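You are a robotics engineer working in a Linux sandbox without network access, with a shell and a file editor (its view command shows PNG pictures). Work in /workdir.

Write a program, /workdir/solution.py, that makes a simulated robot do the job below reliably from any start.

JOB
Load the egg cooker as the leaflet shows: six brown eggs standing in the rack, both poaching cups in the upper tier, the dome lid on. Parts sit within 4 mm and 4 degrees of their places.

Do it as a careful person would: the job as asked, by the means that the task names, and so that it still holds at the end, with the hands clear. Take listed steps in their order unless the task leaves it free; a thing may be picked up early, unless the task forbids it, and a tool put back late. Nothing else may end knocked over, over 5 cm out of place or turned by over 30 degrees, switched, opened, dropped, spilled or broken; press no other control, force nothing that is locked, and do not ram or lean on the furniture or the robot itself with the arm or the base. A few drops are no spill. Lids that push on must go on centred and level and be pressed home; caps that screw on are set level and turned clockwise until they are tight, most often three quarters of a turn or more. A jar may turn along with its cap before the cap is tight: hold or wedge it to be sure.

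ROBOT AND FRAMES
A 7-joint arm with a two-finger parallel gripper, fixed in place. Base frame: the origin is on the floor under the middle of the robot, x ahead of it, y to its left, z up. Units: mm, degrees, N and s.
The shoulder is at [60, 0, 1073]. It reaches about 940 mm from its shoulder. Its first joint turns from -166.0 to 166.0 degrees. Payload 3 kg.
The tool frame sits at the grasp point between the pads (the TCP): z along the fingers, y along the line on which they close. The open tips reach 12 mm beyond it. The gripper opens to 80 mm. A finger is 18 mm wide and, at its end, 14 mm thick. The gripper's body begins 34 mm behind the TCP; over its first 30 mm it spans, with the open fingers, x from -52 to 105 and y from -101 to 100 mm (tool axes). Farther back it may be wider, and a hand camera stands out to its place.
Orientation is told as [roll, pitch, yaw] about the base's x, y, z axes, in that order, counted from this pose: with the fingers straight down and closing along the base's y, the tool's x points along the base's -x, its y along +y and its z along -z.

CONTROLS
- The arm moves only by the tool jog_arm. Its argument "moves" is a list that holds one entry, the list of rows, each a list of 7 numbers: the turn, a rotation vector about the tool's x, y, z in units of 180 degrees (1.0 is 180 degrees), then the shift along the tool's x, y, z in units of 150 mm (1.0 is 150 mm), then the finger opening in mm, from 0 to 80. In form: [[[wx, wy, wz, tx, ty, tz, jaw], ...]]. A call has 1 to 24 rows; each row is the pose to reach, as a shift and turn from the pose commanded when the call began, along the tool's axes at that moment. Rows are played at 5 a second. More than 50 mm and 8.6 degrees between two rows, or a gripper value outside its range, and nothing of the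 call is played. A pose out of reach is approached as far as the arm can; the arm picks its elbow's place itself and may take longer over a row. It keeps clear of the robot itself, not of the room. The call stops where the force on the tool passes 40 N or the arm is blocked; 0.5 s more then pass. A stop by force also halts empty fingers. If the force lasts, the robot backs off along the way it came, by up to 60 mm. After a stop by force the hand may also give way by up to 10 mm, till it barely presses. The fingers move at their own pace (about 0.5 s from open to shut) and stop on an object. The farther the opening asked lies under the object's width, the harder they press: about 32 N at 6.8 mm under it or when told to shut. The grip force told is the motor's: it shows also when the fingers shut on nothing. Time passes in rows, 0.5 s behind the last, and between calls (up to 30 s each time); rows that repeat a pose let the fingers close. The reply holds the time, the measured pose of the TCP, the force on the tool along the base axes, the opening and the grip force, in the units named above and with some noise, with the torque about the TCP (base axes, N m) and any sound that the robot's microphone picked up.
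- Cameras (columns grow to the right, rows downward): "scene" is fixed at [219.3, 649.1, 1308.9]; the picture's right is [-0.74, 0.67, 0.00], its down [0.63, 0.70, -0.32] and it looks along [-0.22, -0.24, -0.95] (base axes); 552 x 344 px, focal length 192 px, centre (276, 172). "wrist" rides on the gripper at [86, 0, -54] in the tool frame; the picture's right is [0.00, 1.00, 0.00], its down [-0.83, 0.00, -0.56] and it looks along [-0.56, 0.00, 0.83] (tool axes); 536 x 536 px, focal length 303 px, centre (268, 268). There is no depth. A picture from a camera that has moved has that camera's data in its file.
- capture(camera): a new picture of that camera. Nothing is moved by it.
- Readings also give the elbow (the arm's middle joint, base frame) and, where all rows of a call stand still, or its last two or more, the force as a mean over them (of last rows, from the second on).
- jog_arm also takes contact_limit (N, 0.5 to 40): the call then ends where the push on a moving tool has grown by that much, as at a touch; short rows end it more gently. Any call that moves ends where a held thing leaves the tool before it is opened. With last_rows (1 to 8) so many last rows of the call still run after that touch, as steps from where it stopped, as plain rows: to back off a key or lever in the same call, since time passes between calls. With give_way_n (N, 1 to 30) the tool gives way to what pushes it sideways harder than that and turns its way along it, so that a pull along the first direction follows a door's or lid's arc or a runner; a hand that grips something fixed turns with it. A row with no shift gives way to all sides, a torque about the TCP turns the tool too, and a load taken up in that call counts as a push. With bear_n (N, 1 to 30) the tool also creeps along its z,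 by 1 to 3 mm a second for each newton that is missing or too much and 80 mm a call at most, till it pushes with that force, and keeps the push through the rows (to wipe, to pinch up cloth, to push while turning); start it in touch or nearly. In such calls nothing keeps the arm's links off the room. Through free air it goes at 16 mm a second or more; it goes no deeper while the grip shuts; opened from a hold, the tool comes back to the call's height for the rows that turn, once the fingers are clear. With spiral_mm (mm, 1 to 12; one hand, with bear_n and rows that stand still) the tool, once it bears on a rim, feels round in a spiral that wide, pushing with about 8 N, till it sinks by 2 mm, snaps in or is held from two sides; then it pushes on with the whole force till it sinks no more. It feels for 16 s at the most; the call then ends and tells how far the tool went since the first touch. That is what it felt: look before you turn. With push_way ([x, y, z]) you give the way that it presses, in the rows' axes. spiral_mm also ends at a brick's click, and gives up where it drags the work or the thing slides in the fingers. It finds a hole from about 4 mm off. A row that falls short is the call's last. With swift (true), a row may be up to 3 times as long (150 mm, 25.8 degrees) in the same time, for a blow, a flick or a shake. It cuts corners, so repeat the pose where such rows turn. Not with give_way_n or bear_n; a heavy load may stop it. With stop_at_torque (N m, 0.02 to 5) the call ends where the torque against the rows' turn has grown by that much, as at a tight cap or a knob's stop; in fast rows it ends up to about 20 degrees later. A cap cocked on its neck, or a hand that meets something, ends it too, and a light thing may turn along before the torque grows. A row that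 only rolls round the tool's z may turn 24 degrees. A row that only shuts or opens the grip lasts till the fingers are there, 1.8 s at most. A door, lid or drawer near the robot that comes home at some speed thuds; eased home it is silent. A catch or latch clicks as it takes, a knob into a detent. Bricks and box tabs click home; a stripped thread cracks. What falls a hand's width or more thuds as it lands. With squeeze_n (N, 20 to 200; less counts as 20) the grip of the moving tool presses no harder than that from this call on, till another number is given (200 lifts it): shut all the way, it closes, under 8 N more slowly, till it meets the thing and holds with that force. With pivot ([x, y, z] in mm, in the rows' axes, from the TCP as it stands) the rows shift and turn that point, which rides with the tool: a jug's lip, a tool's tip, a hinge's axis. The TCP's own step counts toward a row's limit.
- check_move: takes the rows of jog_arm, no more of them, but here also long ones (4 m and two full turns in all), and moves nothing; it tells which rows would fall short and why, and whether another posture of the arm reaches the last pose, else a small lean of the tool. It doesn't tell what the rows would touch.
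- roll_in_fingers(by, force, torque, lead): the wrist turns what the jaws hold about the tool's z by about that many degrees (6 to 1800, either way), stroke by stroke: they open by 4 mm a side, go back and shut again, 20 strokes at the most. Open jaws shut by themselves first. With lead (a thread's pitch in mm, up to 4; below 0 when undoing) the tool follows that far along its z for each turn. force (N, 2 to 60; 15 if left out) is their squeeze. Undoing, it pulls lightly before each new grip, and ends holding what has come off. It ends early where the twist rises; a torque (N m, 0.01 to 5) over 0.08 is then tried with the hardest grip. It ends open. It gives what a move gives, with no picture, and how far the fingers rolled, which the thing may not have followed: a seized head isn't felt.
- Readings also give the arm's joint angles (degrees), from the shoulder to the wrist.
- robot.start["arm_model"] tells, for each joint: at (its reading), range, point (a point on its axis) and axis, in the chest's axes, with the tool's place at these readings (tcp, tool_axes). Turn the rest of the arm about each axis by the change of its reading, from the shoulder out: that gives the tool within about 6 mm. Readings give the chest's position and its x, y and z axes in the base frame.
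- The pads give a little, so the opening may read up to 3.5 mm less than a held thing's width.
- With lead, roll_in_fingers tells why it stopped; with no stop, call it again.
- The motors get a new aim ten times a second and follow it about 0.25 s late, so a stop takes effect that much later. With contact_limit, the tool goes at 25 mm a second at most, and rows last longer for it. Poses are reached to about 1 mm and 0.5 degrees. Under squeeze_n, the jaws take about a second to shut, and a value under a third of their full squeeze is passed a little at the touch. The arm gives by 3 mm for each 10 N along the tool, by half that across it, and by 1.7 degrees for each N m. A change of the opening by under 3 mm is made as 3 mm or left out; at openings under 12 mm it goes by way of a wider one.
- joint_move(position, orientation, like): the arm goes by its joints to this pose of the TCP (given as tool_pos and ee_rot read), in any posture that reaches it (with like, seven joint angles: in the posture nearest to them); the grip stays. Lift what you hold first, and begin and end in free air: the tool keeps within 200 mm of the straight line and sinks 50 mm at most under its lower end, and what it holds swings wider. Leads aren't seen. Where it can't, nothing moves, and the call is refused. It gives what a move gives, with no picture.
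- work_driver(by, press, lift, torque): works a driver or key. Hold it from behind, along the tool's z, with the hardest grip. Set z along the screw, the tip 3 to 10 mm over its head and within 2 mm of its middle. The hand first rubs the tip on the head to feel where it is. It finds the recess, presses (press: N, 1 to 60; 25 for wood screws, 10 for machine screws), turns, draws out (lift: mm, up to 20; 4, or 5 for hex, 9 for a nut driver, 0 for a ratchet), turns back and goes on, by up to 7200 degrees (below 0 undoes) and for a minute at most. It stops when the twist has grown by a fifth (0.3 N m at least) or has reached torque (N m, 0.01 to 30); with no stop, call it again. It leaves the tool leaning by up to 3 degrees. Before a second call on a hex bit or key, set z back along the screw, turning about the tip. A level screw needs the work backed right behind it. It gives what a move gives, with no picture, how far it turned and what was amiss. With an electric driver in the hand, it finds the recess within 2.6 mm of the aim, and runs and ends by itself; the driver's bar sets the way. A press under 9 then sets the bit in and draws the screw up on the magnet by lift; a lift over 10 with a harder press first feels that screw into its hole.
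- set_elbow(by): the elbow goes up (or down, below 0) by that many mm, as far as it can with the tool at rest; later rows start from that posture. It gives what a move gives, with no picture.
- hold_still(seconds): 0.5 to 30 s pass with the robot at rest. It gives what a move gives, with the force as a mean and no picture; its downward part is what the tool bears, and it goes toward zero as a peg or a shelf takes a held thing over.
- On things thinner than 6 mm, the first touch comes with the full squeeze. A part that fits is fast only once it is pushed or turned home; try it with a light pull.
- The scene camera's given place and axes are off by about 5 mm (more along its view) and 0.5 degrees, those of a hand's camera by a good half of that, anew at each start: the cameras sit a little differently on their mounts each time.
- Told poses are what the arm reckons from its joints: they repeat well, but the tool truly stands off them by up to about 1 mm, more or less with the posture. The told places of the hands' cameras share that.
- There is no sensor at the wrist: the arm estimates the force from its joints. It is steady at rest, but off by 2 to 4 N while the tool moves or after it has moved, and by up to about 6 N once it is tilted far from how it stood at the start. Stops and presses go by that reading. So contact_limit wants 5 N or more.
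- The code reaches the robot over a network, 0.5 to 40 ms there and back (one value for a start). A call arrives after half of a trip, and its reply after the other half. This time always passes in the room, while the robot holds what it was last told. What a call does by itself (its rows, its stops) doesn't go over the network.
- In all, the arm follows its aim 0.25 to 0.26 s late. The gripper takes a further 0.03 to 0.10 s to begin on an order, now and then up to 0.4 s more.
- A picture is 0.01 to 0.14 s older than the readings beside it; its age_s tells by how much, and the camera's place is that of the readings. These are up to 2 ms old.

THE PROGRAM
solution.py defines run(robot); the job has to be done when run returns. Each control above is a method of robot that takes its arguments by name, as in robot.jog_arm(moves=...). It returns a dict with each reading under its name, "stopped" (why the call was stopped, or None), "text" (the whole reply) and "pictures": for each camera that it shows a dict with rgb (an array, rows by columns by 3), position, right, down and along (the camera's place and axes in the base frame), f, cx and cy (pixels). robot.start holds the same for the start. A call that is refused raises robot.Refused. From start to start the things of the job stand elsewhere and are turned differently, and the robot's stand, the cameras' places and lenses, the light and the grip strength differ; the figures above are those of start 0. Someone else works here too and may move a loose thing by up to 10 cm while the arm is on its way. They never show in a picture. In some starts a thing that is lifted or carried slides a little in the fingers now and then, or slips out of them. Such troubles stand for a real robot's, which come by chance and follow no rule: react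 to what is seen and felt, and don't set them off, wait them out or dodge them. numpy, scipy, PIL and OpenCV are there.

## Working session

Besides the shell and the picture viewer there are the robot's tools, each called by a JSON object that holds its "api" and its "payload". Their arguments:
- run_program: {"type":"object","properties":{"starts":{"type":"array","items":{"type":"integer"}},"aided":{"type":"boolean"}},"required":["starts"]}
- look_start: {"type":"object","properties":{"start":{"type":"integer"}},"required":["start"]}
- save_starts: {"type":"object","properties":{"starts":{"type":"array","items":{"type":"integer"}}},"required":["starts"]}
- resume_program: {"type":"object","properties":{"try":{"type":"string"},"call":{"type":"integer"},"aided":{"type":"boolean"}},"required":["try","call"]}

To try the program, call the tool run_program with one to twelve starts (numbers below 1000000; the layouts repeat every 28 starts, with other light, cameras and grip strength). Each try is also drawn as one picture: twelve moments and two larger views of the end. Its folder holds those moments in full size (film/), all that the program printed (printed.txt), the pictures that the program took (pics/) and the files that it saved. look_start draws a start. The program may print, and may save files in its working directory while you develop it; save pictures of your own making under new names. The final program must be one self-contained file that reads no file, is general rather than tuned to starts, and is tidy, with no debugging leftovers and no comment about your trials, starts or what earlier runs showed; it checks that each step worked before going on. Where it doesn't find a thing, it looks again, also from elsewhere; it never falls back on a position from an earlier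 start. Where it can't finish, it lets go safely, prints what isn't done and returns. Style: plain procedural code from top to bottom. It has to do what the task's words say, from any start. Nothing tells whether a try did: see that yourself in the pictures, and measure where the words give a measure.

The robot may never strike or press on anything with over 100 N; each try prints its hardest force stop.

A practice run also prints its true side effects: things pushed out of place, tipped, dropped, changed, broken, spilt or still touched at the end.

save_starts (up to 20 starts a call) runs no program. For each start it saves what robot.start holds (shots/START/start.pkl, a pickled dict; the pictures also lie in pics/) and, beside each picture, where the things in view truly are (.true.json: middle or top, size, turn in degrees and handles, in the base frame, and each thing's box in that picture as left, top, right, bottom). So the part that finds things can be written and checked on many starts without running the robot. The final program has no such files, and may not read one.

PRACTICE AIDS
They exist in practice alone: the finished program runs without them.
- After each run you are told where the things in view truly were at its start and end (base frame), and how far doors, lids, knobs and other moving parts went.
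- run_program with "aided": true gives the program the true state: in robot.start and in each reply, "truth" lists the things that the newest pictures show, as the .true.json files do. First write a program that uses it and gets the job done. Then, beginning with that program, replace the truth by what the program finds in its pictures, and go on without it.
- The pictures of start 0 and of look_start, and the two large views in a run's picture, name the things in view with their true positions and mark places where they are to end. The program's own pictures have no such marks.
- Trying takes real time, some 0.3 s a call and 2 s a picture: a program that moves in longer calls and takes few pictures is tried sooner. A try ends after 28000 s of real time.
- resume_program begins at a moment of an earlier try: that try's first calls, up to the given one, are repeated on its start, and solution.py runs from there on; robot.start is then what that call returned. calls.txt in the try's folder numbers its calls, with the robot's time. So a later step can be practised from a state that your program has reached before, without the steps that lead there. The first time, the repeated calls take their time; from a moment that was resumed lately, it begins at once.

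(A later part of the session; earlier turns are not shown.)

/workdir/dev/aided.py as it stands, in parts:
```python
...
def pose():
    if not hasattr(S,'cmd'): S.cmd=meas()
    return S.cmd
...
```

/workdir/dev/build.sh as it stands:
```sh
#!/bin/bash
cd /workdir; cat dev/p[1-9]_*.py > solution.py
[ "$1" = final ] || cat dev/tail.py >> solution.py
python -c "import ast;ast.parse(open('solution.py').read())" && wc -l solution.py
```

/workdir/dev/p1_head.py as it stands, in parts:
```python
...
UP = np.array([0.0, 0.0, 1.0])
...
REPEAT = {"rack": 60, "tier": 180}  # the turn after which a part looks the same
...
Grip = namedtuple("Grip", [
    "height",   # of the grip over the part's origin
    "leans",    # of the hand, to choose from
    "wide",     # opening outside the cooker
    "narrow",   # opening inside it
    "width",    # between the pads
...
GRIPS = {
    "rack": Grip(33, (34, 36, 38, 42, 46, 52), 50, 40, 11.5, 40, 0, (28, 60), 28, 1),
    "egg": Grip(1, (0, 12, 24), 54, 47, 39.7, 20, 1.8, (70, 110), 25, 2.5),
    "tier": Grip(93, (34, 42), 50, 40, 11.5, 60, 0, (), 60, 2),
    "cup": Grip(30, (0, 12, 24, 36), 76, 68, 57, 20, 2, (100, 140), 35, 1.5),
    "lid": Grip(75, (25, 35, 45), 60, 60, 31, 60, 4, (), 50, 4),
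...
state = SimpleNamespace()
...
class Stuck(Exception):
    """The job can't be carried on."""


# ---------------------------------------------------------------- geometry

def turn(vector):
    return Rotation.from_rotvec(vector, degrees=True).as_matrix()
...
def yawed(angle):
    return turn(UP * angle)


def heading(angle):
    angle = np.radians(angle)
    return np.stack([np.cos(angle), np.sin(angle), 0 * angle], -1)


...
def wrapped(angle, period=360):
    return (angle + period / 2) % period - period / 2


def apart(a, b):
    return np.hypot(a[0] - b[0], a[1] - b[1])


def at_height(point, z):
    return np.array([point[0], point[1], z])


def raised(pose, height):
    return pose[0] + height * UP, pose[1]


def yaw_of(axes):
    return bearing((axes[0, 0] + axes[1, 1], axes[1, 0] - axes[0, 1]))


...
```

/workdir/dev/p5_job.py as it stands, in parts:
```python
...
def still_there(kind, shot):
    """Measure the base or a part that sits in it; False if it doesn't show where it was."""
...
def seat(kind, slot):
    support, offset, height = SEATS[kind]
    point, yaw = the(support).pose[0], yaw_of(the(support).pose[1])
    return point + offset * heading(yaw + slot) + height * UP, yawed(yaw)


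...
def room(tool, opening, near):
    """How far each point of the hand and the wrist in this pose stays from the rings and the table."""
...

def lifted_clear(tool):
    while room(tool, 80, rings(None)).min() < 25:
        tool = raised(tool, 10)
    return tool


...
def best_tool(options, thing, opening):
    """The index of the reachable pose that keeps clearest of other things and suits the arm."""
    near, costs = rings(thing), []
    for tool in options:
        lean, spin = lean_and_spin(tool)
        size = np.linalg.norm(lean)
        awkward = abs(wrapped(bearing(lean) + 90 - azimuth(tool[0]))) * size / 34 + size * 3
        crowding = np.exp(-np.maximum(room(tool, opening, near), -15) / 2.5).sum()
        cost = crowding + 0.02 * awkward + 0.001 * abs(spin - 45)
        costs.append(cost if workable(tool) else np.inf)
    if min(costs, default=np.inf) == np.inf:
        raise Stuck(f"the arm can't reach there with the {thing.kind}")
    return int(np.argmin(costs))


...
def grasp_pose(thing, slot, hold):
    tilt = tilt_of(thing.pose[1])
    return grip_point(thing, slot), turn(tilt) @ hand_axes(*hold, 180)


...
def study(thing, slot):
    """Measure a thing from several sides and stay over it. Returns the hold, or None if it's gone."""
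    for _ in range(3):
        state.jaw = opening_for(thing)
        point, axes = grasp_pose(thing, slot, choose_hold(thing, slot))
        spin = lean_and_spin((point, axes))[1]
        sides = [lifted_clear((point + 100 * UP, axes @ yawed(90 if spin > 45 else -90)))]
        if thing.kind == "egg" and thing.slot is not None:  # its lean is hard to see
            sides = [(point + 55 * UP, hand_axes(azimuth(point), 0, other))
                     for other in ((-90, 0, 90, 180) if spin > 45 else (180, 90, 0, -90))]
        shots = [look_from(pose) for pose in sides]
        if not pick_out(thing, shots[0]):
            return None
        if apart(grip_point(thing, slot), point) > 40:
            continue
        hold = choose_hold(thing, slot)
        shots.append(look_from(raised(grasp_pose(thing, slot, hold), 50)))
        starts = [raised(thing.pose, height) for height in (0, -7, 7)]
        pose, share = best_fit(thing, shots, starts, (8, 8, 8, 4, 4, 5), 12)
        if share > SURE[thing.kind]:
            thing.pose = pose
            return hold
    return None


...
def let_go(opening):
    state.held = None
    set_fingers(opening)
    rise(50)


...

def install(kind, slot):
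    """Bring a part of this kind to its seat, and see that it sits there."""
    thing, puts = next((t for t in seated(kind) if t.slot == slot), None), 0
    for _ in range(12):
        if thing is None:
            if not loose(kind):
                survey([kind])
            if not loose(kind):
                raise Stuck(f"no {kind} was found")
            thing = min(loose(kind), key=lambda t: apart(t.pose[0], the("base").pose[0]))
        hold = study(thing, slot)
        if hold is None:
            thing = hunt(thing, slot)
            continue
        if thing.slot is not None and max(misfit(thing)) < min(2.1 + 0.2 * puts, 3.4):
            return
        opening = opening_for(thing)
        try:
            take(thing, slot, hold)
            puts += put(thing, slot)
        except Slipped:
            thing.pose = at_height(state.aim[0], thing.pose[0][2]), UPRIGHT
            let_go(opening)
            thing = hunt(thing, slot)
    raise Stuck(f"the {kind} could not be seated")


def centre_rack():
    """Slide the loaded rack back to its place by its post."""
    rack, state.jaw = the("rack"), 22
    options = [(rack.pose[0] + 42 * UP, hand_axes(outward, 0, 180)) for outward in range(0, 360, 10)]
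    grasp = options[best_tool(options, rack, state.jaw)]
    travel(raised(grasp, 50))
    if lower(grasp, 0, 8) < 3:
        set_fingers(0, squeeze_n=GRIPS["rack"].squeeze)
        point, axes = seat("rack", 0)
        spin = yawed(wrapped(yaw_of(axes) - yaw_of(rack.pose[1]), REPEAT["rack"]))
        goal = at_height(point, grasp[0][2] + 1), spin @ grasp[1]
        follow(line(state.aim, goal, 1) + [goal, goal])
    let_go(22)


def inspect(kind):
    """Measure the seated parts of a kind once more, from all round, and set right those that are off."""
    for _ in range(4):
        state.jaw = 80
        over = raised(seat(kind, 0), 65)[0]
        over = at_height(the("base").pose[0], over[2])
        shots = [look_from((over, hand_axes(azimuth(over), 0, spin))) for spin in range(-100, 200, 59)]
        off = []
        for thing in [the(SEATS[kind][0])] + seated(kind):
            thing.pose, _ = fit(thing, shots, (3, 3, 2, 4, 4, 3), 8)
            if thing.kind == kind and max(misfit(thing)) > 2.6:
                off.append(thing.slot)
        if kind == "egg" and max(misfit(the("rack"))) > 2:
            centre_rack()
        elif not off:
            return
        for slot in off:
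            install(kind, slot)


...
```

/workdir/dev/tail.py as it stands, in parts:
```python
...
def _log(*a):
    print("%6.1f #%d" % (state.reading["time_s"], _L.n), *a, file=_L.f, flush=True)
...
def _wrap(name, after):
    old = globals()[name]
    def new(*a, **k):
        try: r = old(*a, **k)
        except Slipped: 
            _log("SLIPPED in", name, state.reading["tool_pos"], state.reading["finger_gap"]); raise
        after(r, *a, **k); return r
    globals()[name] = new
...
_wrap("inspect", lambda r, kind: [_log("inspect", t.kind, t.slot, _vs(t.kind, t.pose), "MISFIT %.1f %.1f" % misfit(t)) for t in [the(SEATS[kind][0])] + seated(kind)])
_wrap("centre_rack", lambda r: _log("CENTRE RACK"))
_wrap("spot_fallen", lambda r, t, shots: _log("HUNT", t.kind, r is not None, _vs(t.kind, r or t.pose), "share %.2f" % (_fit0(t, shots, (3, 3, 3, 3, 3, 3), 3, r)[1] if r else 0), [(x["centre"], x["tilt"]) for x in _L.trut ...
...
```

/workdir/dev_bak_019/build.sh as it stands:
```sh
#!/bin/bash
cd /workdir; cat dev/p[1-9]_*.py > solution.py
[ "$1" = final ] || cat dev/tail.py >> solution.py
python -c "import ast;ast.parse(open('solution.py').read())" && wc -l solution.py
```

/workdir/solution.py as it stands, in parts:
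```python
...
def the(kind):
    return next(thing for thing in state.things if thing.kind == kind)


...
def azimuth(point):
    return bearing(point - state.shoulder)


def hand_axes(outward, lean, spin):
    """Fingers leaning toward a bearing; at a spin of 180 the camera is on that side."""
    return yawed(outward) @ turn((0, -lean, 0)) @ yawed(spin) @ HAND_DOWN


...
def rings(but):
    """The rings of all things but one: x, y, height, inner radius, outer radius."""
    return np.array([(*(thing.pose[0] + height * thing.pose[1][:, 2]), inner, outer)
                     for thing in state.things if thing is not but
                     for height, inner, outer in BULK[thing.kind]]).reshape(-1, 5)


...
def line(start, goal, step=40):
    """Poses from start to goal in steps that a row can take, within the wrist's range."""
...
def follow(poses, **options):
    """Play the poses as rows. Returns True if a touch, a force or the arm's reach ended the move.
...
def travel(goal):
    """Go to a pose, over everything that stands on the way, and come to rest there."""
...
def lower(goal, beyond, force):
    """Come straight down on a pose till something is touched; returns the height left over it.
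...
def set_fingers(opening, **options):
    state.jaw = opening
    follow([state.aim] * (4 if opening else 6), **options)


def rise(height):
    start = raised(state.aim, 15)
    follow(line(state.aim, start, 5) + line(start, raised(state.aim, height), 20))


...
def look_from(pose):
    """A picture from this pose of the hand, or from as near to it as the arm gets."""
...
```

```bash
cd /workdir; python - <<'E'
p='/workdir/dev/p1_head.py'; s=open(p).read()
s=s.replace('''    """The job can't be carried on."""
''','''    """The job can't be carried on."""


class OutOfReach(Stuck):
    """No pose of the hand will do."""
''')
s=s.replace('"cup": Grip(30, (0, 12, 24, 36), 76, 68, 57, 20, 2, (100, 140), 35, 1.5)','"cup": Grip(30, (0, 12, 24, 36, -15), 76, 68, 57, 20, 2, (70, 110), 35, 1.5)')
open(p,'w').write(s)
p='/workdir/dev/p5_job.py'; s=open(p).read()
s=s.replace('''raise Stuck(f"the arm can't reach there''','''raise OutOfReach(f"the arm can't reach there''')
s=s.replace('''def lifted_clear(tool):
    while room(tool, 80, rings(None)).min() < 25:
''','''def lifted_clear(tool, margin):
    while room(tool, state.jaw, rings(None)).min() < margin:
''')
s=s.replace("axes @ yawed(90 if spin > 45 else -90)))]","axes @ yawed(90 if spin > 45 else -90)), 25)]")
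s=s.replace("shots.append(look_from(raised(grasp_pose(thing, slot, hold), 50)))","shots.append(look_from(lifted_clear(raised(grasp_pose(thing, slot, hold), 50), 5)))")
s=s.replace('''        hold = study(thing, slot)
        if hold is None:
''','''        try:
            hold = study(thing, slot)
        except OutOfReach:
            if kind != "rack":
                raise
            pull_rack_nearer()
            continue
        if hold is None:
''')
a=s.index('def centre_rack'); b=s.index('def inspect(')
s=s[:a]+s[b:]
a=s.index('def install(')
s=s[:a]+'''def slide_rack(grasp, goal):
    """Take the top of the rack's post in one pose of the hand and slide it to another."""
    state.jaw = 22
    travel(raised(grasp, 50))
    if lower(grasp, 0, 8) < 3:
        set_fingers(0, squeeze_n=GRIPS["rack"].squeeze)
        follow(line(state.aim, goal, 1.5) + [goal, goal])
    let_go(22)


def pull_rack_nearer():
    """A rack that is too far out to be lifted may still be reached with the fingers' tips."""
    outward = azimuth(the("rack").pose[0])
    axes = hand_axes(outward, 42, 180)
    still_there("rack", look_from((the("rack").pose[0] + 100 * UP, axes)))
    point = the("rack").pose[0] + 46 * UP - 9 * heading(outward)
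    slide_rack((point, axes), (point + UP - 25 * heading(outward), axes))


def centre_rack():
    """Slide the loaded rack back to its place."""
    rack, (point, axes) = the("rack"), seat("rack", 0)
    options = [(rack.pose[0] + 42 * UP, hand_axes(outward, 0, 180)) for outward in range(0, 360, 10)]
    grasp = options[best_tool(options, rack, 22)]
    spin = yawed(wrapped(yaw_of(axes) - yaw_of(rack.pose[1]), REPEAT["rack"]))
    slide_rack(grasp, (at_height(point, grasp[0][2] + 1), spin @ grasp[1]))


'''+s[a:]
open(p,'w').write(s)
p='/workdir/dev/tail.py'; s=open(p).read()
s=s.replace('''_wrap("centre_rack"''','''_wrap("pull_rack_nearer", lambda r: _log("PULL RACK"))
_wrap("centre_rack"''')
open(p,'w').write(s)
E
cat > dev/exp_push.py <<'E'

# ================= practice: push the rack or the base outward first
_install = install
_done = []
def install(kind, slot):
    if not _done:
        _done.append(1)
        seed = int(state.robot.start["pictures"]["scene"]["rgb"].astype(int).sum())
        rng = np.random.default_rng(seed)
        if "rack" in PUSH:
            rack = the("rack"); study(rack, 0); out = azimuth(rack.pose[0]); ax = hand_axes(out, 42, 180)
            want = rng.uniform(*PUSH["rack"]); d = want - apart(rack.pose[0], state.shoulder)
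            state.jaw = 0; p = rack.pose[0] + 42 * UP - 26 * heading(out)
            travel(raised((p, ax), 50)); lower((p, ax), 0, 8)
            g = (p + (d + 6.5) * heading(out), ax); follow(line(state.aim, g, 2) + [g, g]); follow(line(state.aim, (p, ax), 5)); rise(60)
            _log("PUSHED rack to", want)
        if "base" in PUSH:
            base = the("base"); out = azimuth(base.pose[0]) - 12; ax = hand_axes(out, 10, 180)
            want = rng.uniform(*PUSH["base"]); d = want - apart(base.pose[0], state.shoulder)
            state.jaw = 40; p = base.pose[0] + 45 * UP - 112 * heading(out)
            travel(raised((p, ax), 50)); lower((p, ax), 0, 8)
            g = (p + (d + 9) * heading(out), ax); follow(line(state.aim, g, 3) + [g, g]); follow(line(state.aim, (p, ax), 10)); rise(60)
            _log("PUSHED base to", want)
    _install(kind, slot)
E
dev/build.sh; echo 'PUSH=dict(rack=(895,908), base=(750,795))' >> solution.py; cat dev/exp_push.py >> solution.py
```

```text
1203 solution.py
```

{"api": "run_program", "payload": {"starts": [46,51,52,53], "aided": true}}

```text
start 46: the program ran to its end; ended at 333 s after 177 calls; force stops 1, the hardest at 40 N; side effects: none; picture: runs/025_start46/film.png
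truly, at the start (base frame, mm): egg cooker base middle [385.0, 599.0, 770.0], turned -44.0 degrees; egg rack middle [275.0, 848.0, 773.0], turned -33.0 degrees; brown egg middle [74.0, 738.0, 783.0], turned -46.0 degrees; brown egg middle [117.0, 694.0, 783.0], turned -46.0 degrees; brown egg middle [161.0, 649.0, 783.0], turned -46.0 degrees; brown egg middle [118.0, 781.0, 783.0], turned -46.0 degrees; brown egg middle [162.0, 737.0, 783.0], turned -46.0 degrees; brown egg middle [205.0, 693.0, 783.0], turned -46.0 degrees; upper tier middle [497.0, 389.0, 801.0], turned -30.0 degrees; poaching cup middle [580.0, 250.0, 762.0], turned -50.0 degrees; poaching cup middle [657.0, 314.0, 762.0], turned -50.0 degrees; dome lid middle [656.0, 522.0, 789.0], turned -50.0 degrees; pink egg holder middle [140.0, 715.0, 756.0], turned -45.0 degrees
truly, at the end (base frame, mm): egg cooker base middle [407.0, 627.0, 770.0], turned -44.0 degrees; egg rack middle [270.0, 820.0, 773.0], turned -34.0 degrees; brown egg middle [74.0, 738.0, 783.0], turned -46.0 degrees; brown egg middle [118.0, 781.0, 783.0], turned -46.0 degrees; brown egg middle [162.0, 737.0, 783.0], turned -46.0 degrees; brown egg middle [205.0, 693.0, 783.0], turned -46.0 degrees; upper tier middle [497.0, 389.0, 801.0], turned -30.0 degrees; poaching cup middle [580.0, 250.0, 762.0], turned -50.0 degrees; poaching cup middle [657.0, 314.0, 762.0], turned -50.0 degrees; dome lid middle [656.0, 522.0, 789.0], turned -50.0 degrees; grey cutting board middle [211.0, 785.0, 744.0], turned -45.0 degrees; pink egg holder middle [140.0, 715.0, 756.0], turned -45.0 degrees; egg cooker leaflet middle [658.0, 869.0, 873.0], turned -46.0 degrees
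Stopped: the rack could not be seated. Not done: rack, egg, tier, cup, lid.

start 51: the program ran to its end; ended at 347 s after 183 calls; force stops 1, the hardest at 40 N; side effects: none; picture: runs/025_start51/film.png
truly, at the start (base frame, mm): egg cooker base middle [362.0, 572.0, 770.0], turned -49.0 degrees; egg rack middle [273.0, 852.0, 773.0], turned -29.0 degrees; brown egg middle [81.0, 728.0, 783.0], turned -42.0 degrees; brown egg middle [127.0, 687.0, 783.0], turned -42.0 degrees; brown egg middle [174.0, 646.0, 783.0], turned -42.0 degrees; brown egg middle [122.0, 774.0, 783.0], turned -42.0 degrees; brown egg middle [168.0, 733.0, 783.0], turned -42.0 degrees; brown egg middle [215.0, 692.0, 783.0], turned -42.0 degrees; upper tier middle [503.0, 386.0, 801.0], turned -24.0 degrees; poaching cup middle [601.0, 257.0, 762.0], turned -44.0 degrees; poaching cup middle [670.0, 329.0, 762.0], turned -44.0 degrees; dome lid middle [647.0, 535.0, 789.0], turned -44.0 degrees; pink egg holder middle [148.0, 710.0, 756.0], turned -41.0 degrees
truly, at the end (base frame, mm): egg cooker base middle [364.0, 575.0, 770.0], turned -49.0 degrees; egg rack middle [268.0, 831.0, 773.0], turned -28.0 degrees; brown egg middle [122.0, 774.0, 783.0], turned -42.0 degrees; brown egg middle [168.0, 733.0, 783.0], turned -42.0 degrees; brown egg middle [215.0, 692.0, 783.0], turned -42.0 degrees; upper tier middle [503.0, 386.0, 801.0], turned -24.0 degrees; poaching cup middle [601.0, 257.0, 762.0], turned -44.0 degrees; poaching cup middle [670.0, 329.0, 762.0], turned -44.0 degrees; dome lid middle [647.0, 535.0, 789.0], turned -44.0 degrees; grey cutting board middle [214.0, 784.0, 744.0], turned -41.0 degrees; pink egg holder middle [148.0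, 710.0, 756.0], turned -41.0 degrees; egg cooker leaflet middle [629.0, 875.0, 873.0], turned -46.0 degrees
Stopped: the rack could not be seated. Not done: rack, egg, tier, cup, lid.

start 52: the program ran to its end; ended at 331 s after 177 calls; force stops 1, the hardest at 40 N; side effects: none; picture: runs/025_start52/film.png
truly, at the start (base frame, mm): egg cooker base middle [376.0, 583.0, 770.0], turned -48.0 degrees; egg rack middle [279.0, 857.0, 773.0], turned -28.0 degrees; brown egg middle [89.0, 729.0, 783.0], turned -41.0 degrees; brown egg middle [137.0, 689.0, 783.0], turned -41.0 degrees; brown egg middle [184.0, 649.0, 783.0], turned -41.0 degrees; brown egg middle [129.0, 776.0, 783.0], turned -41.0 degrees; brown egg middle [177.0, 736.0, 783.0], turned -41.0 degrees; brown egg middle [224.0, 696.0, 783.0], turned -41.0 degrees; upper tier middle [500.0, 373.0, 801.0], turned -27.0 degrees; poaching cup middle [591.0, 239.0, 762.0], turned -47.0 degrees; poaching cup middle [664.0, 307.0, 762.0], turned -47.0 degrees; dome lid middle [652.0, 515.0, 789.0], turned -47.0 degrees; pink egg holder middle [157.0, 712.0, 756.0], turned -40.0 degrees
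truly, at the end (base frame, mm): egg cooker base middle [383.0, 592.0, 770.0], turned -48.0 degrees; egg rack middle [269.0, 822.0, 773.0], turned -28.0 degrees; brown egg middle [89.0, 729.0, 783.0], turned -41.0 degrees; brown egg middle [129.0, 776.0, 783.0], turned -41.0 degrees; brown egg middle [177.0, 736.0, 783.0], turned -41.0 degrees; upper tier middle [500.0, 373.0, 801.0], turned -27.0 degrees; poaching cup middle [591.0, 239.0, 762.0], turned -47.0 degrees; poaching cup middle [664.0, 307.0, 762.0], turned -47.0 degrees; dome lid middle [652.0, 515.0, 789.0], turned -47.0 degrees; grey cutting board middle [221.0, 789.0, 744.0], turned -40.0 degrees; pink egg holder middle [157.0, 712.0, 756.0], turned -40.0 degrees; egg cooker leaflet middle [572.0, 934.0, 873.0], turned -46.0 degrees
Stopped: the rack could not be seated. Not done: rack, egg, tier, cup, lid.

start 53: the program ran to its end; ended at 341 s after 187 calls; force stops 1, the hardest at 40 N; side effects: none; picture: runs/025_start53/film.png
truly, at the start (base frame, mm): egg cooker base middle [360.0, 590.0, 770.0], turned -48.0 degrees; egg rack middle [272.0, 847.0, 773.0], turned -32.0 degrees; brown egg middle [75.0, 730.0, 783.0], turned -44.0 degrees; brown egg middle [120.0, 687.0, 783.0], turned -44.0 degrees; brown egg middle [165.0, 645.0, 783.0], turned -44.0 degrees; brown egg middle [118.0, 775.0, 783.0], turned -44.0 degrees; brown egg middle [163.0, 732.0, 783.0], turned -44.0 degrees; brown egg middle [207.0, 689.0, 783.0], turned -44.0 degrees; upper tier middle [514.0, 369.0, 801.0], turned -24.0 degrees; poaching cup middle [611.0, 239.0, 762.0], turned -44.0 degrees; poaching cup middle [681.0, 311.0, 762.0], turned -44.0 degrees; dome lid middle [660.0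, 518.0, 789.0], turned -44.0 degrees
truly, at the end (base frame, mm): egg cooker base middle [363.0, 595.0, 770.0], turned -47.0 degrees; egg rack middle [264.0, 826.0, 773.0], turned -31.0 degrees; brown egg middle [75.0, 730.0, 783.0], turned -44.0 degrees; brown egg middle [118.0, 775.0, 783.0], turned -44.0 degrees; brown egg middle [163.0, 732.0, 783.0], turned -44.0 degrees; upper tier middle [514.0, 369.0, 801.0], turned -24.0 degrees; poaching cup middle [611.0, 239.0, 762.0], turned -44.0 degrees; poaching cup middle [681.0, 311.0, 762.0], turned -44.0 degrees; dome lid middle [660.0, 518.0, 789.0], turned -44.0 degrees; grey cutting board middle [210.0, 782.0, 744.0], turned -44.0 degrees; pink egg holder middle [141.0, 710.0, 756.0], turned -44.0 degrees; egg cooker leaflet middle [680.0, 821.0, 873.0], turned -43.0 degrees
Stopped: the rack could not be seated. Not done: rack, egg, tier, cup, lid.
```

```bash
cd /workdir; cut -c1-220 runs/025_start46/log.txt | sed -n 4,30p
```

```text
  73.5 #12 study rack 0 (75, 34) [274.7 848.2 748.1] yaw 26.7 tilt(-0.1 -0.1) ERR (-0.3 0.2 0.6) yaw -0.3 truetilt 0 share 0.98 
  80.9 #12   lower 0.0 [-0.4  0.3  0. ] [1.0, -0.5, -0.6] spin 180 wrist [218. 625. 885.] j5 0 elbow [ 139.  315. 1112.]
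  88.3 #12 PUSHED rack to 895.6363830857778
 102.1 #12   lower -0.2 [ 0.   0.1 -0.2] [0.4, -1.5, 0.2] spin 166 wrist [253. 407. 974.] j5 6 elbow [ 139.  221. 1300.]
 102.1 #12 STOP stopped in row 17: the force on the tool passed its limit at 40 N (the readings are from after the stop); the  [340.3, 547.3, 785.7] 40.0 [-0.6, -1.6, -0.2]
 109.5 #12 PUSHED base to 771.6683349733527
 114.4 #13 MOVED? egg cooker base [407.0, 627.0, 770.0] -44.0 0 36
 114.4 #13 MOVED? egg rack [280.0, 869.0, 773.0] -34.0 0 22
 120.0 #14   support rack True [280.0 869.7 748.2] yaw 26.5 tilt(-0.0 -0.2) ERR (-0.0 0.6 0.7) yaw 0.5 truetilt 0 share 1.00
 126.0 #14   lower -0.1 [-0.3 -0.1 -0.1] [-0.5, 0.9, 1.2] spin 180 wrist [228. 663. 889.] j5 -6 elbow [ 145.  314. 1049.]
 135.5 #14 PULL RACK
 137.2 #15   support rack False [280.0 869.7 748.2] yaw 26.5 tilt(-0.0 -0.2) ERR (6.0 23.6 0.7) yaw 0.5 truetilt 0 share 0.07
 143.5 #15   lower -0.6 [ 0.   0.2 -0.6] [-0.5, -0.8, -0.6] spin 180 wrist [228. 663. 889.] j5 -6 elbow [ 145.  314. 1048.]
 153.0 #15 PULL RACK
 154.6 #16 MOVED? egg rack [270.0, 820.0, 773.0] -34.0 0 28
 154.6 #16   support rack False [280.0 869.7 748.2] yaw 26.5 tilt(-0.0 -0.2) ERR (10.0 49.6 0.7) yaw 0.5 truetilt 0 share 0.06
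 160.9 #16   lower 0.0 [-0.2  0.   0. ] [-0.9, -0.6, -0.6] spin 180 wrist [228. 663. 889.] j5 -7 elbow [ 146.  314. 1049.]
 170.4 #16 PULL RACK
 172.1 #17   support rack False [280.0 869.7 748.2] yaw 26.5 tilt(-0.0 -0.2) ERR (10.0 49.6 0.7) yaw 0.5 truetilt 0 share 0.09
 178.1 #17   lower 0.1 [ 0.2 -0.3  0.1] [1.0, 1.8, -2.0] spin 180 wrist [228. 663. 889.] j5 -6 elbow [ 144.  315. 1050.]
 187.6 #17 PULL RACK
 189.3 #18   support rack False [280.0 869.7 748.2] yaw 26.5 tilt(-0.0 -0.2) ERR (10.0 49.6 0.7) yaw 0.5 truetilt 0 share 0.08
 195.6 #18   lower -0.1 [ 0.4 -0.5 -0.1] [-0.8, -1.3, -1.2] spin 180 wrist [228. 663. 889.] j5 -6 elbow [ 145.  315. 1050.]
 205.1 #18 PULL RACK
 206.8 #19   support rack False [280.0 869.7 748.2] yaw 26.5 tilt(-0.0 -0.2) ERR (10.0 49.6 0.7) yaw 0.5 truetilt 0 share 0.07
 213.1 #19   lower -0.2 [-0.2  0.  -0.2] [-0.4, 0.2, -1.1] spin 180 wrist [228. 663. 889.] j5 -5 elbow [ 144.  315. 1049.]
 222.6 #19 PULL RACK
```

```bash
cd /workdir; python - <<'E'
p='/workdir/dev/p5_job.py'; s=open(p).read()
a=s.index('    outward = azimuth(the("rack").pose[0])'); b=s.index('def centre_rack')
s=s[:a]+'''    rack = the("rack")
    outward, axes = heading(azimuth(rack.pose[0])), hand_axes(azimuth(rack.pose[0]), 42, 180)
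    still_there("rack", look_from((rack.pose[0] + 100 * UP, axes)))
    point = rack.pose[0] + 46 * UP - 9 * outward
    slide_rack((point, axes), (point + UP - 25 * outward, axes))
    rack.pose = rack.pose[0] - 25 * outward, rack.pose[1]


'''+s[b:]
open(p,'w').write(s)
p='/workdir/dev/exp_push.py'; s=open(p).read()
a=s.index('            base = the("base")'); b=s.index('            _log("PUSHED base')
s=s[:a]+'''            base = the("base"); out = 45; ax = hand_axes(out, 0, 90)
            want = rng.uniform(*PUSH["base"]); d = 0
            while apart(base.pose[0] + d * heading(out), state.shoulder) < want: d += 1
            state.jaw = 40; p = base.pose[0] + 60 * UP - 91 * heading(out)
            travel(raised((p, ax), 50)); lower((p, ax), 0, 8); set_fingers(0, squeeze_n=70)
            up = raised((p, ax), 8); g = (up[0] + d * heading(out), ax); end = raised(g, -8)
            follow(line(state.aim, up, 2) + line(up, g, 4) + line(g, end, 2) + [end, end]); set_fingers(40); rise(60)
'''+s[b:]
open(p,'w').write(s)
E
dev/build.sh; echo 'PUSH=dict(rack=(897,910), base=(750,795))' >> solution.py; cat dev/exp_push.py >> solution.py
```

```text
1204 solution.py
```

{"api": "run_program", "payload": {"starts": [46,51,52,53], "aided": true}}

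```text
start 46: the program ran to its end; ended at 1401 s after 720 calls; force stops 0; side effects: none; picture: runs/026_start46/film.png
truly, at the start (base frame, mm): egg cooker base middle [385.0, 599.0, 770.0], turned -44.0 degrees; egg rack middle [275.0, 848.0, 773.0], turned -33.0 degrees; brown egg middle [74.0, 738.0, 783.0], turned -46.0 degrees; brown egg middle [117.0, 694.0, 783.0], turned -46.0 degrees; brown egg middle [161.0, 649.0, 783.0], turned -46.0 degrees; brown egg middle [118.0, 781.0, 783.0], turned -46.0 degrees; brown egg middle [162.0, 737.0, 783.0], turned -46.0 degrees; brown egg middle [205.0, 693.0, 783.0], turned -46.0 degrees; upper tier middle [497.0, 389.0, 801.0], turned -30.0 degrees; poaching cup middle [580.0, 250.0, 762.0], turned -50.0 degrees; poaching cup middle [657.0, 314.0, 762.0], turned -50.0 degrees; dome lid middle [656.0, 522.0, 789.0], turned -50.0 degrees; pink egg holder middle [140.0, 715.0, 756.0], turned -45.0 degrees
truly, at the end (base frame, mm): egg cooker base middle [448.0, 664.0, 770.0], turned -43.0 degrees; egg rack middle [448.0, 666.0, 809.0], turned -45.0 degrees; upper tier middle [448.0, 664.0, 845.0], turned -43.0 degrees; poaching cup middle [481.0, 634.0, 860.0], turned 33.0 degrees; poaching cup middle [417.0, 694.0, 860.0], turned 21.0 degrees; dome lid middle [448.0, 664.0, 903.0], turned -30.0 degrees; egg cooker leaflet middle [658.0, 869.0, 873.0], turned -46.0 degrees; grey cutting board middle [211.0, 785.0, 744.0], turned -45.0 degrees; black cutting board middle [613.0, 414.0, 744.0], turned -50.0 degrees; pink egg holder middle [140.0, 715.0, 756.0], turned -45.0 degrees
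The egg cooker is loaded.

start 51: the program ran to its end; ended at 464 s after 274 calls; force stops 0; side effects: none; picture: runs/026_start51/film.png
truly, at the start (base frame, mm): egg cooker base middle [362.0, 572.0, 770.0], turned -49.0 degrees; egg rack middle [273.0, 852.0, 773.0], turned -29.0 degrees; brown egg middle [81.0, 728.0, 783.0], turned -42.0 degrees; brown egg middle [127.0, 687.0, 783.0], turned -42.0 degrees; brown egg middle [174.0, 646.0, 783.0], turned -42.0 degrees; brown egg middle [122.0, 774.0, 783.0], turned -42.0 degrees; brown egg middle [168.0, 733.0, 783.0], turned -42.0 degrees; brown egg middle [215.0, 692.0, 783.0], turned -42.0 degrees; upper tier middle [503.0, 386.0, 801.0], turned -24.0 degrees; poaching cup middle [601.0, 257.0, 762.0], turned -44.0 degrees; poaching cup middle [670.0, 329.0, 762.0], turned -44.0 degrees; dome lid middle [647.0, 535.0, 789.0], turned -44.0 degrees; pink egg holder middle [148.0, 710.0, 756.0], turned -41.0 degrees
truly, at the end (base frame, mm): egg cooker base middle [470.0, 676.0, 770.0], turned -52.0 degrees; egg rack middle [282.0, 885.0, 773.0], turned -29.0 degrees; brown egg middle [122.0, 774.0, 783.0], turned -42.0 degrees; brown egg middle [215.0, 692.0, 783.0], turned -42.0 degrees; upper tier middle [503.0, 386.0, 801.0], turned -24.0 degrees; poaching cup middle [601.0, 257.0, 762.0], turned -44.0 degrees; poaching cup middle [670.0, 329.0, 762.0], turned -44.0 degrees; dome lid middle [647.0, 535.0, 789.0], turned -44.0 degrees; grey cutting board middle [214.0, 785.0, 744.0], turned -41.0 degrees; pink egg holder middle [148.0, 710.0, 756.0], turned -41.0 degrees; egg cooker leaflet middle [629.0, 875.0, 873.0], turned -46.0 degrees
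Stopped: the rack could not be seated. Not done: rack, egg, tier, cup, lid.

start 52: the program ran to its end; ended at 891 s after 463 calls; force stops 0; side effects: none; picture: runs/026_start52/film.png
truly, at the start (base frame, mm): egg cooker base middle [376.0, 583.0, 770.0], turned -48.0 degrees; egg rack middle [279.0, 857.0, 773.0], turned -28.0 degrees; brown egg middle [89.0, 729.0, 783.0], turned -41.0 degrees; brown egg middle [137.0, 689.0, 783.0], turned -41.0 degrees; brown egg middle [184.0, 649.0, 783.0], turned -41.0 degrees; brown egg middle [129.0, 776.0, 783.0], turned -41.0 degrees; brown egg middle [177.0, 736.0, 783.0], turned -41.0 degrees; brown egg middle [224.0, 696.0, 783.0], turned -41.0 degrees; upper tier middle [500.0, 373.0, 801.0], turned -27.0 degrees; poaching cup middle [591.0, 239.0, 762.0], turned -47.0 degrees; poaching cup middle [664.0, 307.0, 762.0], turned -47.0 degrees; dome lid middle [652.0, 515.0, 789.0], turned -47.0 degrees; pink egg holder middle [157.0, 712.0, 756.0], turned -40.0 degrees
truly, at the end (base frame, mm): egg cooker base middle [444.0, 649.0, 770.0], turned -49.0 degrees; egg rack middle [444.0, 651.0, 809.0], turned -49.0 degrees; brown egg middle [495.0, 661.0, 807.0], turned 148.0 degrees; upper tier middle [444.0, 650.0, 845.0], turned -49.0 degrees; poaching cup middle [473.0, 617.0, 860.0], turned 12.0 degrees; poaching cup middle [415.0, 683.0, 860.0], turned 12.0 degrees; dome lid middle [444.0, 649.0, 903.0], turned -27.0 degrees; egg cooker leaflet middle [572.0, 934.0, 873.0], turned -46.0 degrees; grey cutting board middle [221.0, 789.0, 744.0], turned -40.0 degrees; pink egg holder middle [156.0, 714.0, 756.0], turned -40.0 degrees; black cutting board middle [614.0, 404.0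, 744.0], turned -47.0 degrees
The egg cooker is loaded.

start 53: the program ran to its end; ended at 914 s after 471 calls; force stops 0; side effects: none; picture: runs/026_start53/film.png
truly, at the start (base frame, mm): egg cooker base middle [360.0, 590.0, 770.0], turned -48.0 degrees; egg rack middle [272.0, 847.0, 773.0], turned -32.0 degrees; brown egg middle [75.0, 730.0, 783.0], turned -44.0 degrees; brown egg middle [120.0, 687.0, 783.0], turned -44.0 degrees; brown egg middle [165.0, 645.0, 783.0], turned -44.0 degrees; brown egg middle [118.0, 775.0, 783.0], turned -44.0 degrees; brown egg middle [163.0, 732.0, 783.0], turned -44.0 degrees; brown egg middle [207.0, 689.0, 783.0], turned -44.0 degrees; upper tier middle [514.0, 369.0, 801.0], turned -24.0 degrees; poaching cup middle [611.0, 239.0, 762.0], turned -44.0 degrees; poaching cup middle [681.0, 311.0, 762.0], turned -44.0 degrees; dome lid middle [660.0, 518.0, 789.0], turned -44.0 degrees
truly, at the end (base frame, mm): egg cooker base middle [451.0, 680.0, 770.0], turned -49.0 degrees; egg rack middle [451.0, 681.0, 809.0], turned -49.0 degrees; brown egg middle [502.0, 691.0, 807.0], turned -97.0 degrees; upper tier middle [451.0, 682.0, 845.0], turned -49.0 degrees; poaching cup middle [479.0, 650.0, 860.0], turned 15.0 degrees; poaching cup middle [422.0, 715.0, 860.0], turned -91.0 degrees; dome lid middle [450.0, 682.0, 903.0], turned -24.0 degrees; egg cooker leaflet middle [680.0, 821.0, 873.0], turned -43.0 degrees; grey cutting board middle [210.0, 782.0, 744.0], turned -44.0 degrees; pink egg holder middle [142.0, 709.0, 756.0], turned -44.0 degrees
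The egg cooker is loaded.
```

```bash
cd /workdir; for d in runs/026_*; do echo == $d; grep -E "PUSHED|PULL|PUTBACK|REFOUND|CENTRE|STOP|SLIP|HUNT|None|GAP" $d/log.txt | cut -c1-150 | head -12; echo "eggchecks $(grep -c 'study egg.*MISFIT' $d/log.txt)"; grep -E "inspect (egg|rack)" $d/log.txt | tail -7 | sed -e 's/.*truetilt \([0-9]*\) MISFIT \([0-9.]*\) \([0-9.]*\)/\1(\2,\3)/' | tr '\n' ' '; echo; done
```

```text
== runs/026_start46
  95.2 #15 PUSHED rack to 897.6363830857778
 120.8 #15 PUSHED base to 771.6683349733527
 146.0 #17 PULL RACK
 184.6 #21 PUTBACK
 201.6 #26 REFOUND [448.0 664.7 739.9] yaw -43.0 tilt(0.0 -0.0) ERR (0.1 0.7 -0.1) yaw -0.0 truetilt 0
1110.2 #165 STOP stopped in row 9: the held thing left the tool; the commanded pose is now the measured one [588.4, 421.9, 959.0] 39.4 [-0.4, 0.8, 1.7
1110.2 #165 GAP cup 56.7 -> 39.4 from [657. 314. 818.] to [588.4, 421.9, 959.0] taken [657. 314. 778.]
1112.4 #165 SLIPPED in put [588.4, 421.9, 959.0] 39.4
1129.8 #168 HUNT cup True [619.3 378.9 746.6] yaw 0.0 tilt(-2.0 0.1) ERR (-0.2 0.9 -0.9) yaw - truetilt 0 share 0.85 [([580.0, 250.0, 762.0], 0), ([61
1205.2 #176 SLIPPED in take [580.1, 249.8, 778.1] 0.0
1223.6 #179 HUNT cup True [519.9 310.9 748.3] yaw -0.0 tilt(1.7 3.5) ERR (-0.7 -1.2 0.8) yaw - truetilt 0 share 0.86 [([521.0, 313.0, 762.0], 0), ([41
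1246.0 #181 STOP stopped in row 10: the held thing left the tool; the commanded pose is now the measured one [500.6, 477.6, 960.2] 27.5 [-1.2, -0.3, 0
eggchecks 14
0(1.6,1.7) 1(0.5,1.4) 1(0.3,0.3) 2(0.2,2.1) 1(0.3,1.3) 1(0.5,0.9) 2(0.5,1.6) 
== runs/026_start51
  94.0 #12 PUSHED rack to 909.8403124485553
 128.3 #12 PUSHED base to 789.9691212642966
 155.3 #14 PULL RACK
 183.6 #16 PULL RACK
 211.6 #18 PULL RACK
 239.8 #20 PULL RACK
 267.0 #22 PULL RACK
 294.5 #24 PULL RACK
 322.0 #26 PULL RACK
 350.2 #28 PULL RACK
 378.9 #30 PULL RACK
 406.5 #32 PULL RACK
eggchecks 0

== runs/026_start52
  94.2 #15 PUSHED rack to 899.8660133562622
 120.3 #15 PUSHED base to 756.6443232799227
 148.1 #17 PULL RACK
 187.0 #21 PUTBACK
 204.4 #26 REFOUND [444.1 648.2 739.1] yaw -48.8 tilt(0.0 0.0) ERR (0.1 -0.8 -0.9) yaw 0.2 truetilt 0
eggchecks 6
0(1.6,0.4) 0(0.2,0.9) 1(0.2,1.1) 2(0.2,1.3) 2(0.4,2.0) 0(0.1,1.1) 2(0.3,1.4) 
== runs/026_start53
  90.7 #12 PUSHED rack to 901.8994315112308
 117.8 #12 PUSHED base to 787.4655433687537
 145.1 #14 PULL RACK
 181.5 #18 PUTBACK
 198.8 #23 REFOUND [449.6 680.9 740.4] yaw -48.3 tilt(0.0 0.0) ERR (-1.3 0.9 0.4) yaw 0.7 truetilt 0
eggchecks 6
0(1.8,0.7) 2(0.5,1.2) 1(0.2,0.7) 2(0.5,0.9) 1(0.2,1.6) 1(0.4,1.9) 0(0.2,1.8) 
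```

```bash
cd /workdir; grep -E "study egg|inspect|lower|CENTRE" runs/026_start46/log.txt | awk '/study egg/{f=1} f' | sed -e 's/\[[-0-9. ]*\] yaw [-0-9.]* tilt/tilt/; s/yaw - //; s/wrist.*//' | cut -c1-150 | head -90
```

```text
 260.2 #34 study egg 0 (85, 12) tilt(0.8 2.6) ERR (0.0 0.1 -0.4) truetilt 2 share 1.00 
 265.2 #34   lower -0.7 [ 0.3  0.2 -0.7] [0.0, 1.0, -1.8] spin 187 
 279.0 #36   lower -0.1 [ 0.3 -0.2 -0.1] [0.1, -1.1, -0.8] spin 153 
 314.8 #41 study egg 0 (30, 12) tilt(0.0 0.6) ERR (-0.1 0.0 -0.4) truetilt 1 share 0.70 MISFIT 0.3 0.6
 324.8 #43 study egg 60 (90, 12) tilt(0.6 2.5) ERR (0.3 0.6 -0.8) truetilt 2 share 1.00 
 331.9 #43   lower 0.1 [-0.  -0.3  0.1] [-1.0, -0.6, -1.0] spin 189 
 345.3 #45   lower -1.1 [ 0.5  0.5 -1.1] [-0.6, -1.7, -0.2] spin 199 
 381.4 #50 study egg 60 (80, 12) tilt(0.1 -0.5) ERR (-0.8 1.0 -0.5) truetilt 1 share 0.97 MISFIT 1.0 0.6
 394.8 #52 study egg 120 (0, 0) tilt(0.3 2.1) ERR (-0.0 0.0 -0.6) truetilt 2 share 0.98 
 399.9 #52   lower 0.4 [-0.4  0.   0.4] [-1.4, 0.1, -1.1] spin 98 
 412.6 #54   lower -0.7 [ 0.2  0.5 -0.7] [-0.4, 1.9, -1.4] spin 91 
 447.7 #59 study egg 120 (335, 0) tilt(1.2 0.7) ERR (-0.6 0.1 -0.5) truetilt 0 share 0.92 MISFIT 0.7 1.4
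 457.8 #61 study egg 180 (310, 0) tilt(1.2 1.7) ERR (-0.1 -0.2 -0.6) truetilt 2 share 1.00 
 462.7 #61   lower 0.3 [0.  0.1 0.3] [1.3, -0.6, -0.8] spin 45 
 480.1 #63   lower -0.8 [ 0.1  0.4 -0.8] [0.8, -0.5, -2.0] spin -31 
 515.4 #68 study egg 180 (215, 0) tilt(0.6 -0.7) ERR (-0.3 0.2 -0.6) truetilt 0 share 0.92 MISFIT 0.6 0.9
 525.2 #70 study egg 240 (25, 0) tilt(1.5 1.2) ERR (-0.7 0.1 -0.4) truetilt 2 share 0.97 
 530.4 #70   lower -0.0 [-0.1 -0.1 -0. ] [0.5, 1.0, 0.6] spin 119 
 546.3 #72   lower 0.4 [0.3 0.3 0.4] [-0.8, 1.5, -0.4] spin 33 
 581.2 #77 study egg 240 (275, 0) tilt(1.2 -0.7) ERR (-0.1 0.2 -0.4) truetilt 1 share 0.91 MISFIT 0.5 1.4
 590.5 #79 study egg 300 (315, 0) tilt(2.0 2.4) ERR (0.2 0.2 -0.9) truetilt 2 share 0.98 
 597.5 #79   lower 0.6 [-0.1  0.3  0.6] [-0.4, 1.4, -2.4] spin 46 
 611.5 #81   lower -0.8 [-0.  -0.3 -0.8] [-1.7, 0.1, -0.3] spin 149 
 636.9 #86 study egg 300 (245, 0) tilt(-0.5 -1.6) ERR (-0.8 -0.2 -0.5) truetilt 2 share 0.94 MISFIT 0.7 1.7
 687.8 #97 study egg 0 (15, 12) tilt(1.7 2.1) ERR (-0.9 -0.2 -0.7) truetilt 3 share 0.98 MISFIT 0.5 2.7
 693.1 #97   lower 0.8 [0.2 0.3 0.8] [1.1, -0.1, 0.4] spin 138 
 703.7 #99   lower -0.4 [-0.2  0.4 -0.4] [0.1, -0.8, 0.1] spin 137 
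 736.0 #104 study egg 0 (75, 12) tilt(2.2 0.0) ERR (-0.1 0.8 -0.7) truetilt 2 share 0.94 MISFIT 1.7 2.2
 795.8 #115 study egg 240 (325, 0) tilt(3.7 -1.3) ERR (-0.3 0.5 -0.7) truetilt 3 share 0.89 MISFIT 0.5 3.9
 806.6 #115   lower 0.8 [-0.   0.2  0.8] [2.1, 1.1, -0.9] spin 86 
 823.2 #117   lower -0.3 [ 0.2 -0.  -0.3] [-0.7, 0.1, 0.8] spin -52 
 848.5 #122 study egg 240 (325, 0) tilt(1.1 0.5) ERR (-0.2 -0.0 -0.3) truetilt 1 share 0.96 MISFIT 0.3 1.2
 871.6 #127 study egg 300 (245, 0) tilt(-1.3 -2.9) ERR (-0.4 -0.3 -0.5) truetilt 3 share 0.95 MISFIT 1.2 3.2
 876.8 #127   lower -0.1 [-0.3 -0.1 -0.1] [0.0, -0.8, 0.1] spin 9 
 889.8 #129   lower -0.4 [ 0.  -0.  -0.4] [-0.9, 0.4, 1.3] spin -33 
 919.9 #134 study egg 300 (205, 0) tilt(0.5 1.6) ERR (-0.4 -0.2 -0.6) truetilt 1 share 0.91 MISFIT 0.4 1.7
 960.8 #145 study egg 120 (245, 0) tilt(2.7 1.8) ERR (0.1 0.1 -0.4) truetilt 2 share 0.96 MISFIT 0.4 3.3
 967.9 #145   lower -0.4 [-0.   0.1 -0.4] [0.5, -0.7, 0.0] spin 2 
 980.9 #147   lower -0.1 [ 0.3  0.2 -0.1] [0.9, -2.2, -0.3] spin -41 
1012.9 #152 study egg 120 (245, 0) tilt(0.1 0.1) ERR (-0.4 0.7 -0.6) truetilt 1 share 0.85 MISFIT 0.6 0.2
1033.7 #158 inspect rack 0 tilt(-0.1 0.0) ERR (-0.4 0.0 0.4) yaw 0.3 truetilt 0 MISFIT 1.6 1.7
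1033.7 #158 inspect egg 240 tilt(1.3 0.5) ERR (-0.3 -0.1 -0.5) truetilt 1 MISFIT 0.5 1.4
1033.7 #158 inspect egg 120 tilt(0.1 0.3) ERR (-0.5 0.4 -0.4) truetilt 1 MISFIT 0.3 0.3
1033.7 #158 inspect egg 0 tilt(2.1 0.1) ERR (-0.1 0.8 -0.4) truetilt 2 MISFIT 0.2 2.1
1033.7 #158 inspect egg 180 tilt(1.3 -0.3) ERR (-0.5 0.2 -0.4) truetilt 1 MISFIT 0.3 1.3
1033.7 #158 inspect egg 300 tilt(0.1 0.9) ERR (-0.3 0.5 -0.6) truetilt 1 MISFIT 0.5 0.9
1033.7 #158 inspect egg 60 tilt(-0.5 -1.5) ERR (-0.3 -0.1 -0.5) truetilt 2 MISFIT 0.5 1.6
1055.8 #160   lower -0.3 [ 0.   0.1 -0.3] [-1.7, 0.6, 0.0] spin 178 
1070.1 #161   lower -0.2 [ 0.   0.2 -0.2] [-0.7, -1.3, 0.8] spin 147 
1106.2 #165   lower -0.1 [-0.1 -0.1 -0.1] [0.5, -0.8, -1.3] spin 47 
1148.8 #170   lower 0.0 [-0.1 -0.3  0. ] [0.0, 0.2, 0.8] spin 46 
1165.3 #172   lower 0.0 [0.5 0.3 0. ] [-0.6, 1.0, 1.6] spin 73 
1200.8 #176   lower -0.1 [ 0.1 -0.4 -0.1] [0.5, -0.5, 0.0] spin 44 
1241.7 #181   lower 0.4 [ 0.1 -0.2  0.4] [0.2, -1.0, 0.9] spin 46 
1286.6 #186   lower 0.3 [-0.1  0.1  0.3] [-0.8, 0.0, 0.3] spin 46 
1301.1 #188   lower -0.9 [ 0.7  0.2 -0.9] [-1.4, -0.1, -0.4] spin 80 
1344.1 #196 inspect tier 0 tilt(0.1 -0.1) ERR (-0.3 0.7 -0.0) yaw 0.2 truetilt 0 MISFIT 0.8 0.2
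1344.1 #196 inspect cup 0 tilt(-0.2 -0.0) ERR (-0.5 0.1 0.3) truetilt 0 MISFIT 1.4 0.2
1344.1 #196 inspect cup 180 tilt(0.0 -0.2) ERR (0.0 0.7 0.2) truetilt 0 MISFIT 1.2 0.2
1369.3 #198   lower 0.3 [0.2 0.4 0.3] [-0.8, -1.2, -1.0] spin 179 
1383.8 #199   lower 1.4 [0.1 0.5 1.4] [-1.2, -0.3, -0.2] spin 180 
```

```bash
cd /workdir && cat dev/build.sh && wc -l dev/p*.py && dev/build.sh && tail -5 solution.py && cat dev/sum.sh
```

```text
#!/bin/bash
cd /workdir; cat dev/p[1-9]_*.py > solution.py
[ "$1" = final ] || cat dev/tail.py >> solution.py
python -c "import ast;ast.parse(open('solution.py').read())" && wc -l solution.py
  158 dev/p1_head.py
  187 dev/p2_vision.py
  173 dev/p3_find.py
  161 dev/p4_move.py
  451 dev/p5_job.py
 1130 total
1204 solution.py
    _L.f = open("log.txt", "w"); t0 = _time.process_time()
    try: _run(_R(robot))
    except Exception: print(_tb.format_exc()[-700:])
    _log("end cpu %.0f" % (_time.process_time() - t0))
    _pk.dump(_L.rec, open("rec.pkl", "wb"))
#!/bin/bash
# events and the last egg check of each run
for d in /workdir/runs/$1_*; do echo "== $(basename $d) eggchecks $(grep -c "study egg.*MISFIT" $d/log.txt) $(grep -E "inspect (egg|rack)" $d/log.txt | tail -7 | sed -e 's/.*truetilt \([0-9]*\) MISFIT \([0-9.]*\) \([0-9.]*\)/\1(\2,\3)/' | tr '\n' ' ') $(tail -1 $d/printed.txt)"; grep -E "HUNT|DROP|GAP|STOP|SLIP|MOVED|PUTBACK|REFOUND|None|SOUND|CENTRE|lamp False" $d/log.txt | cut -c1-200; done
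```

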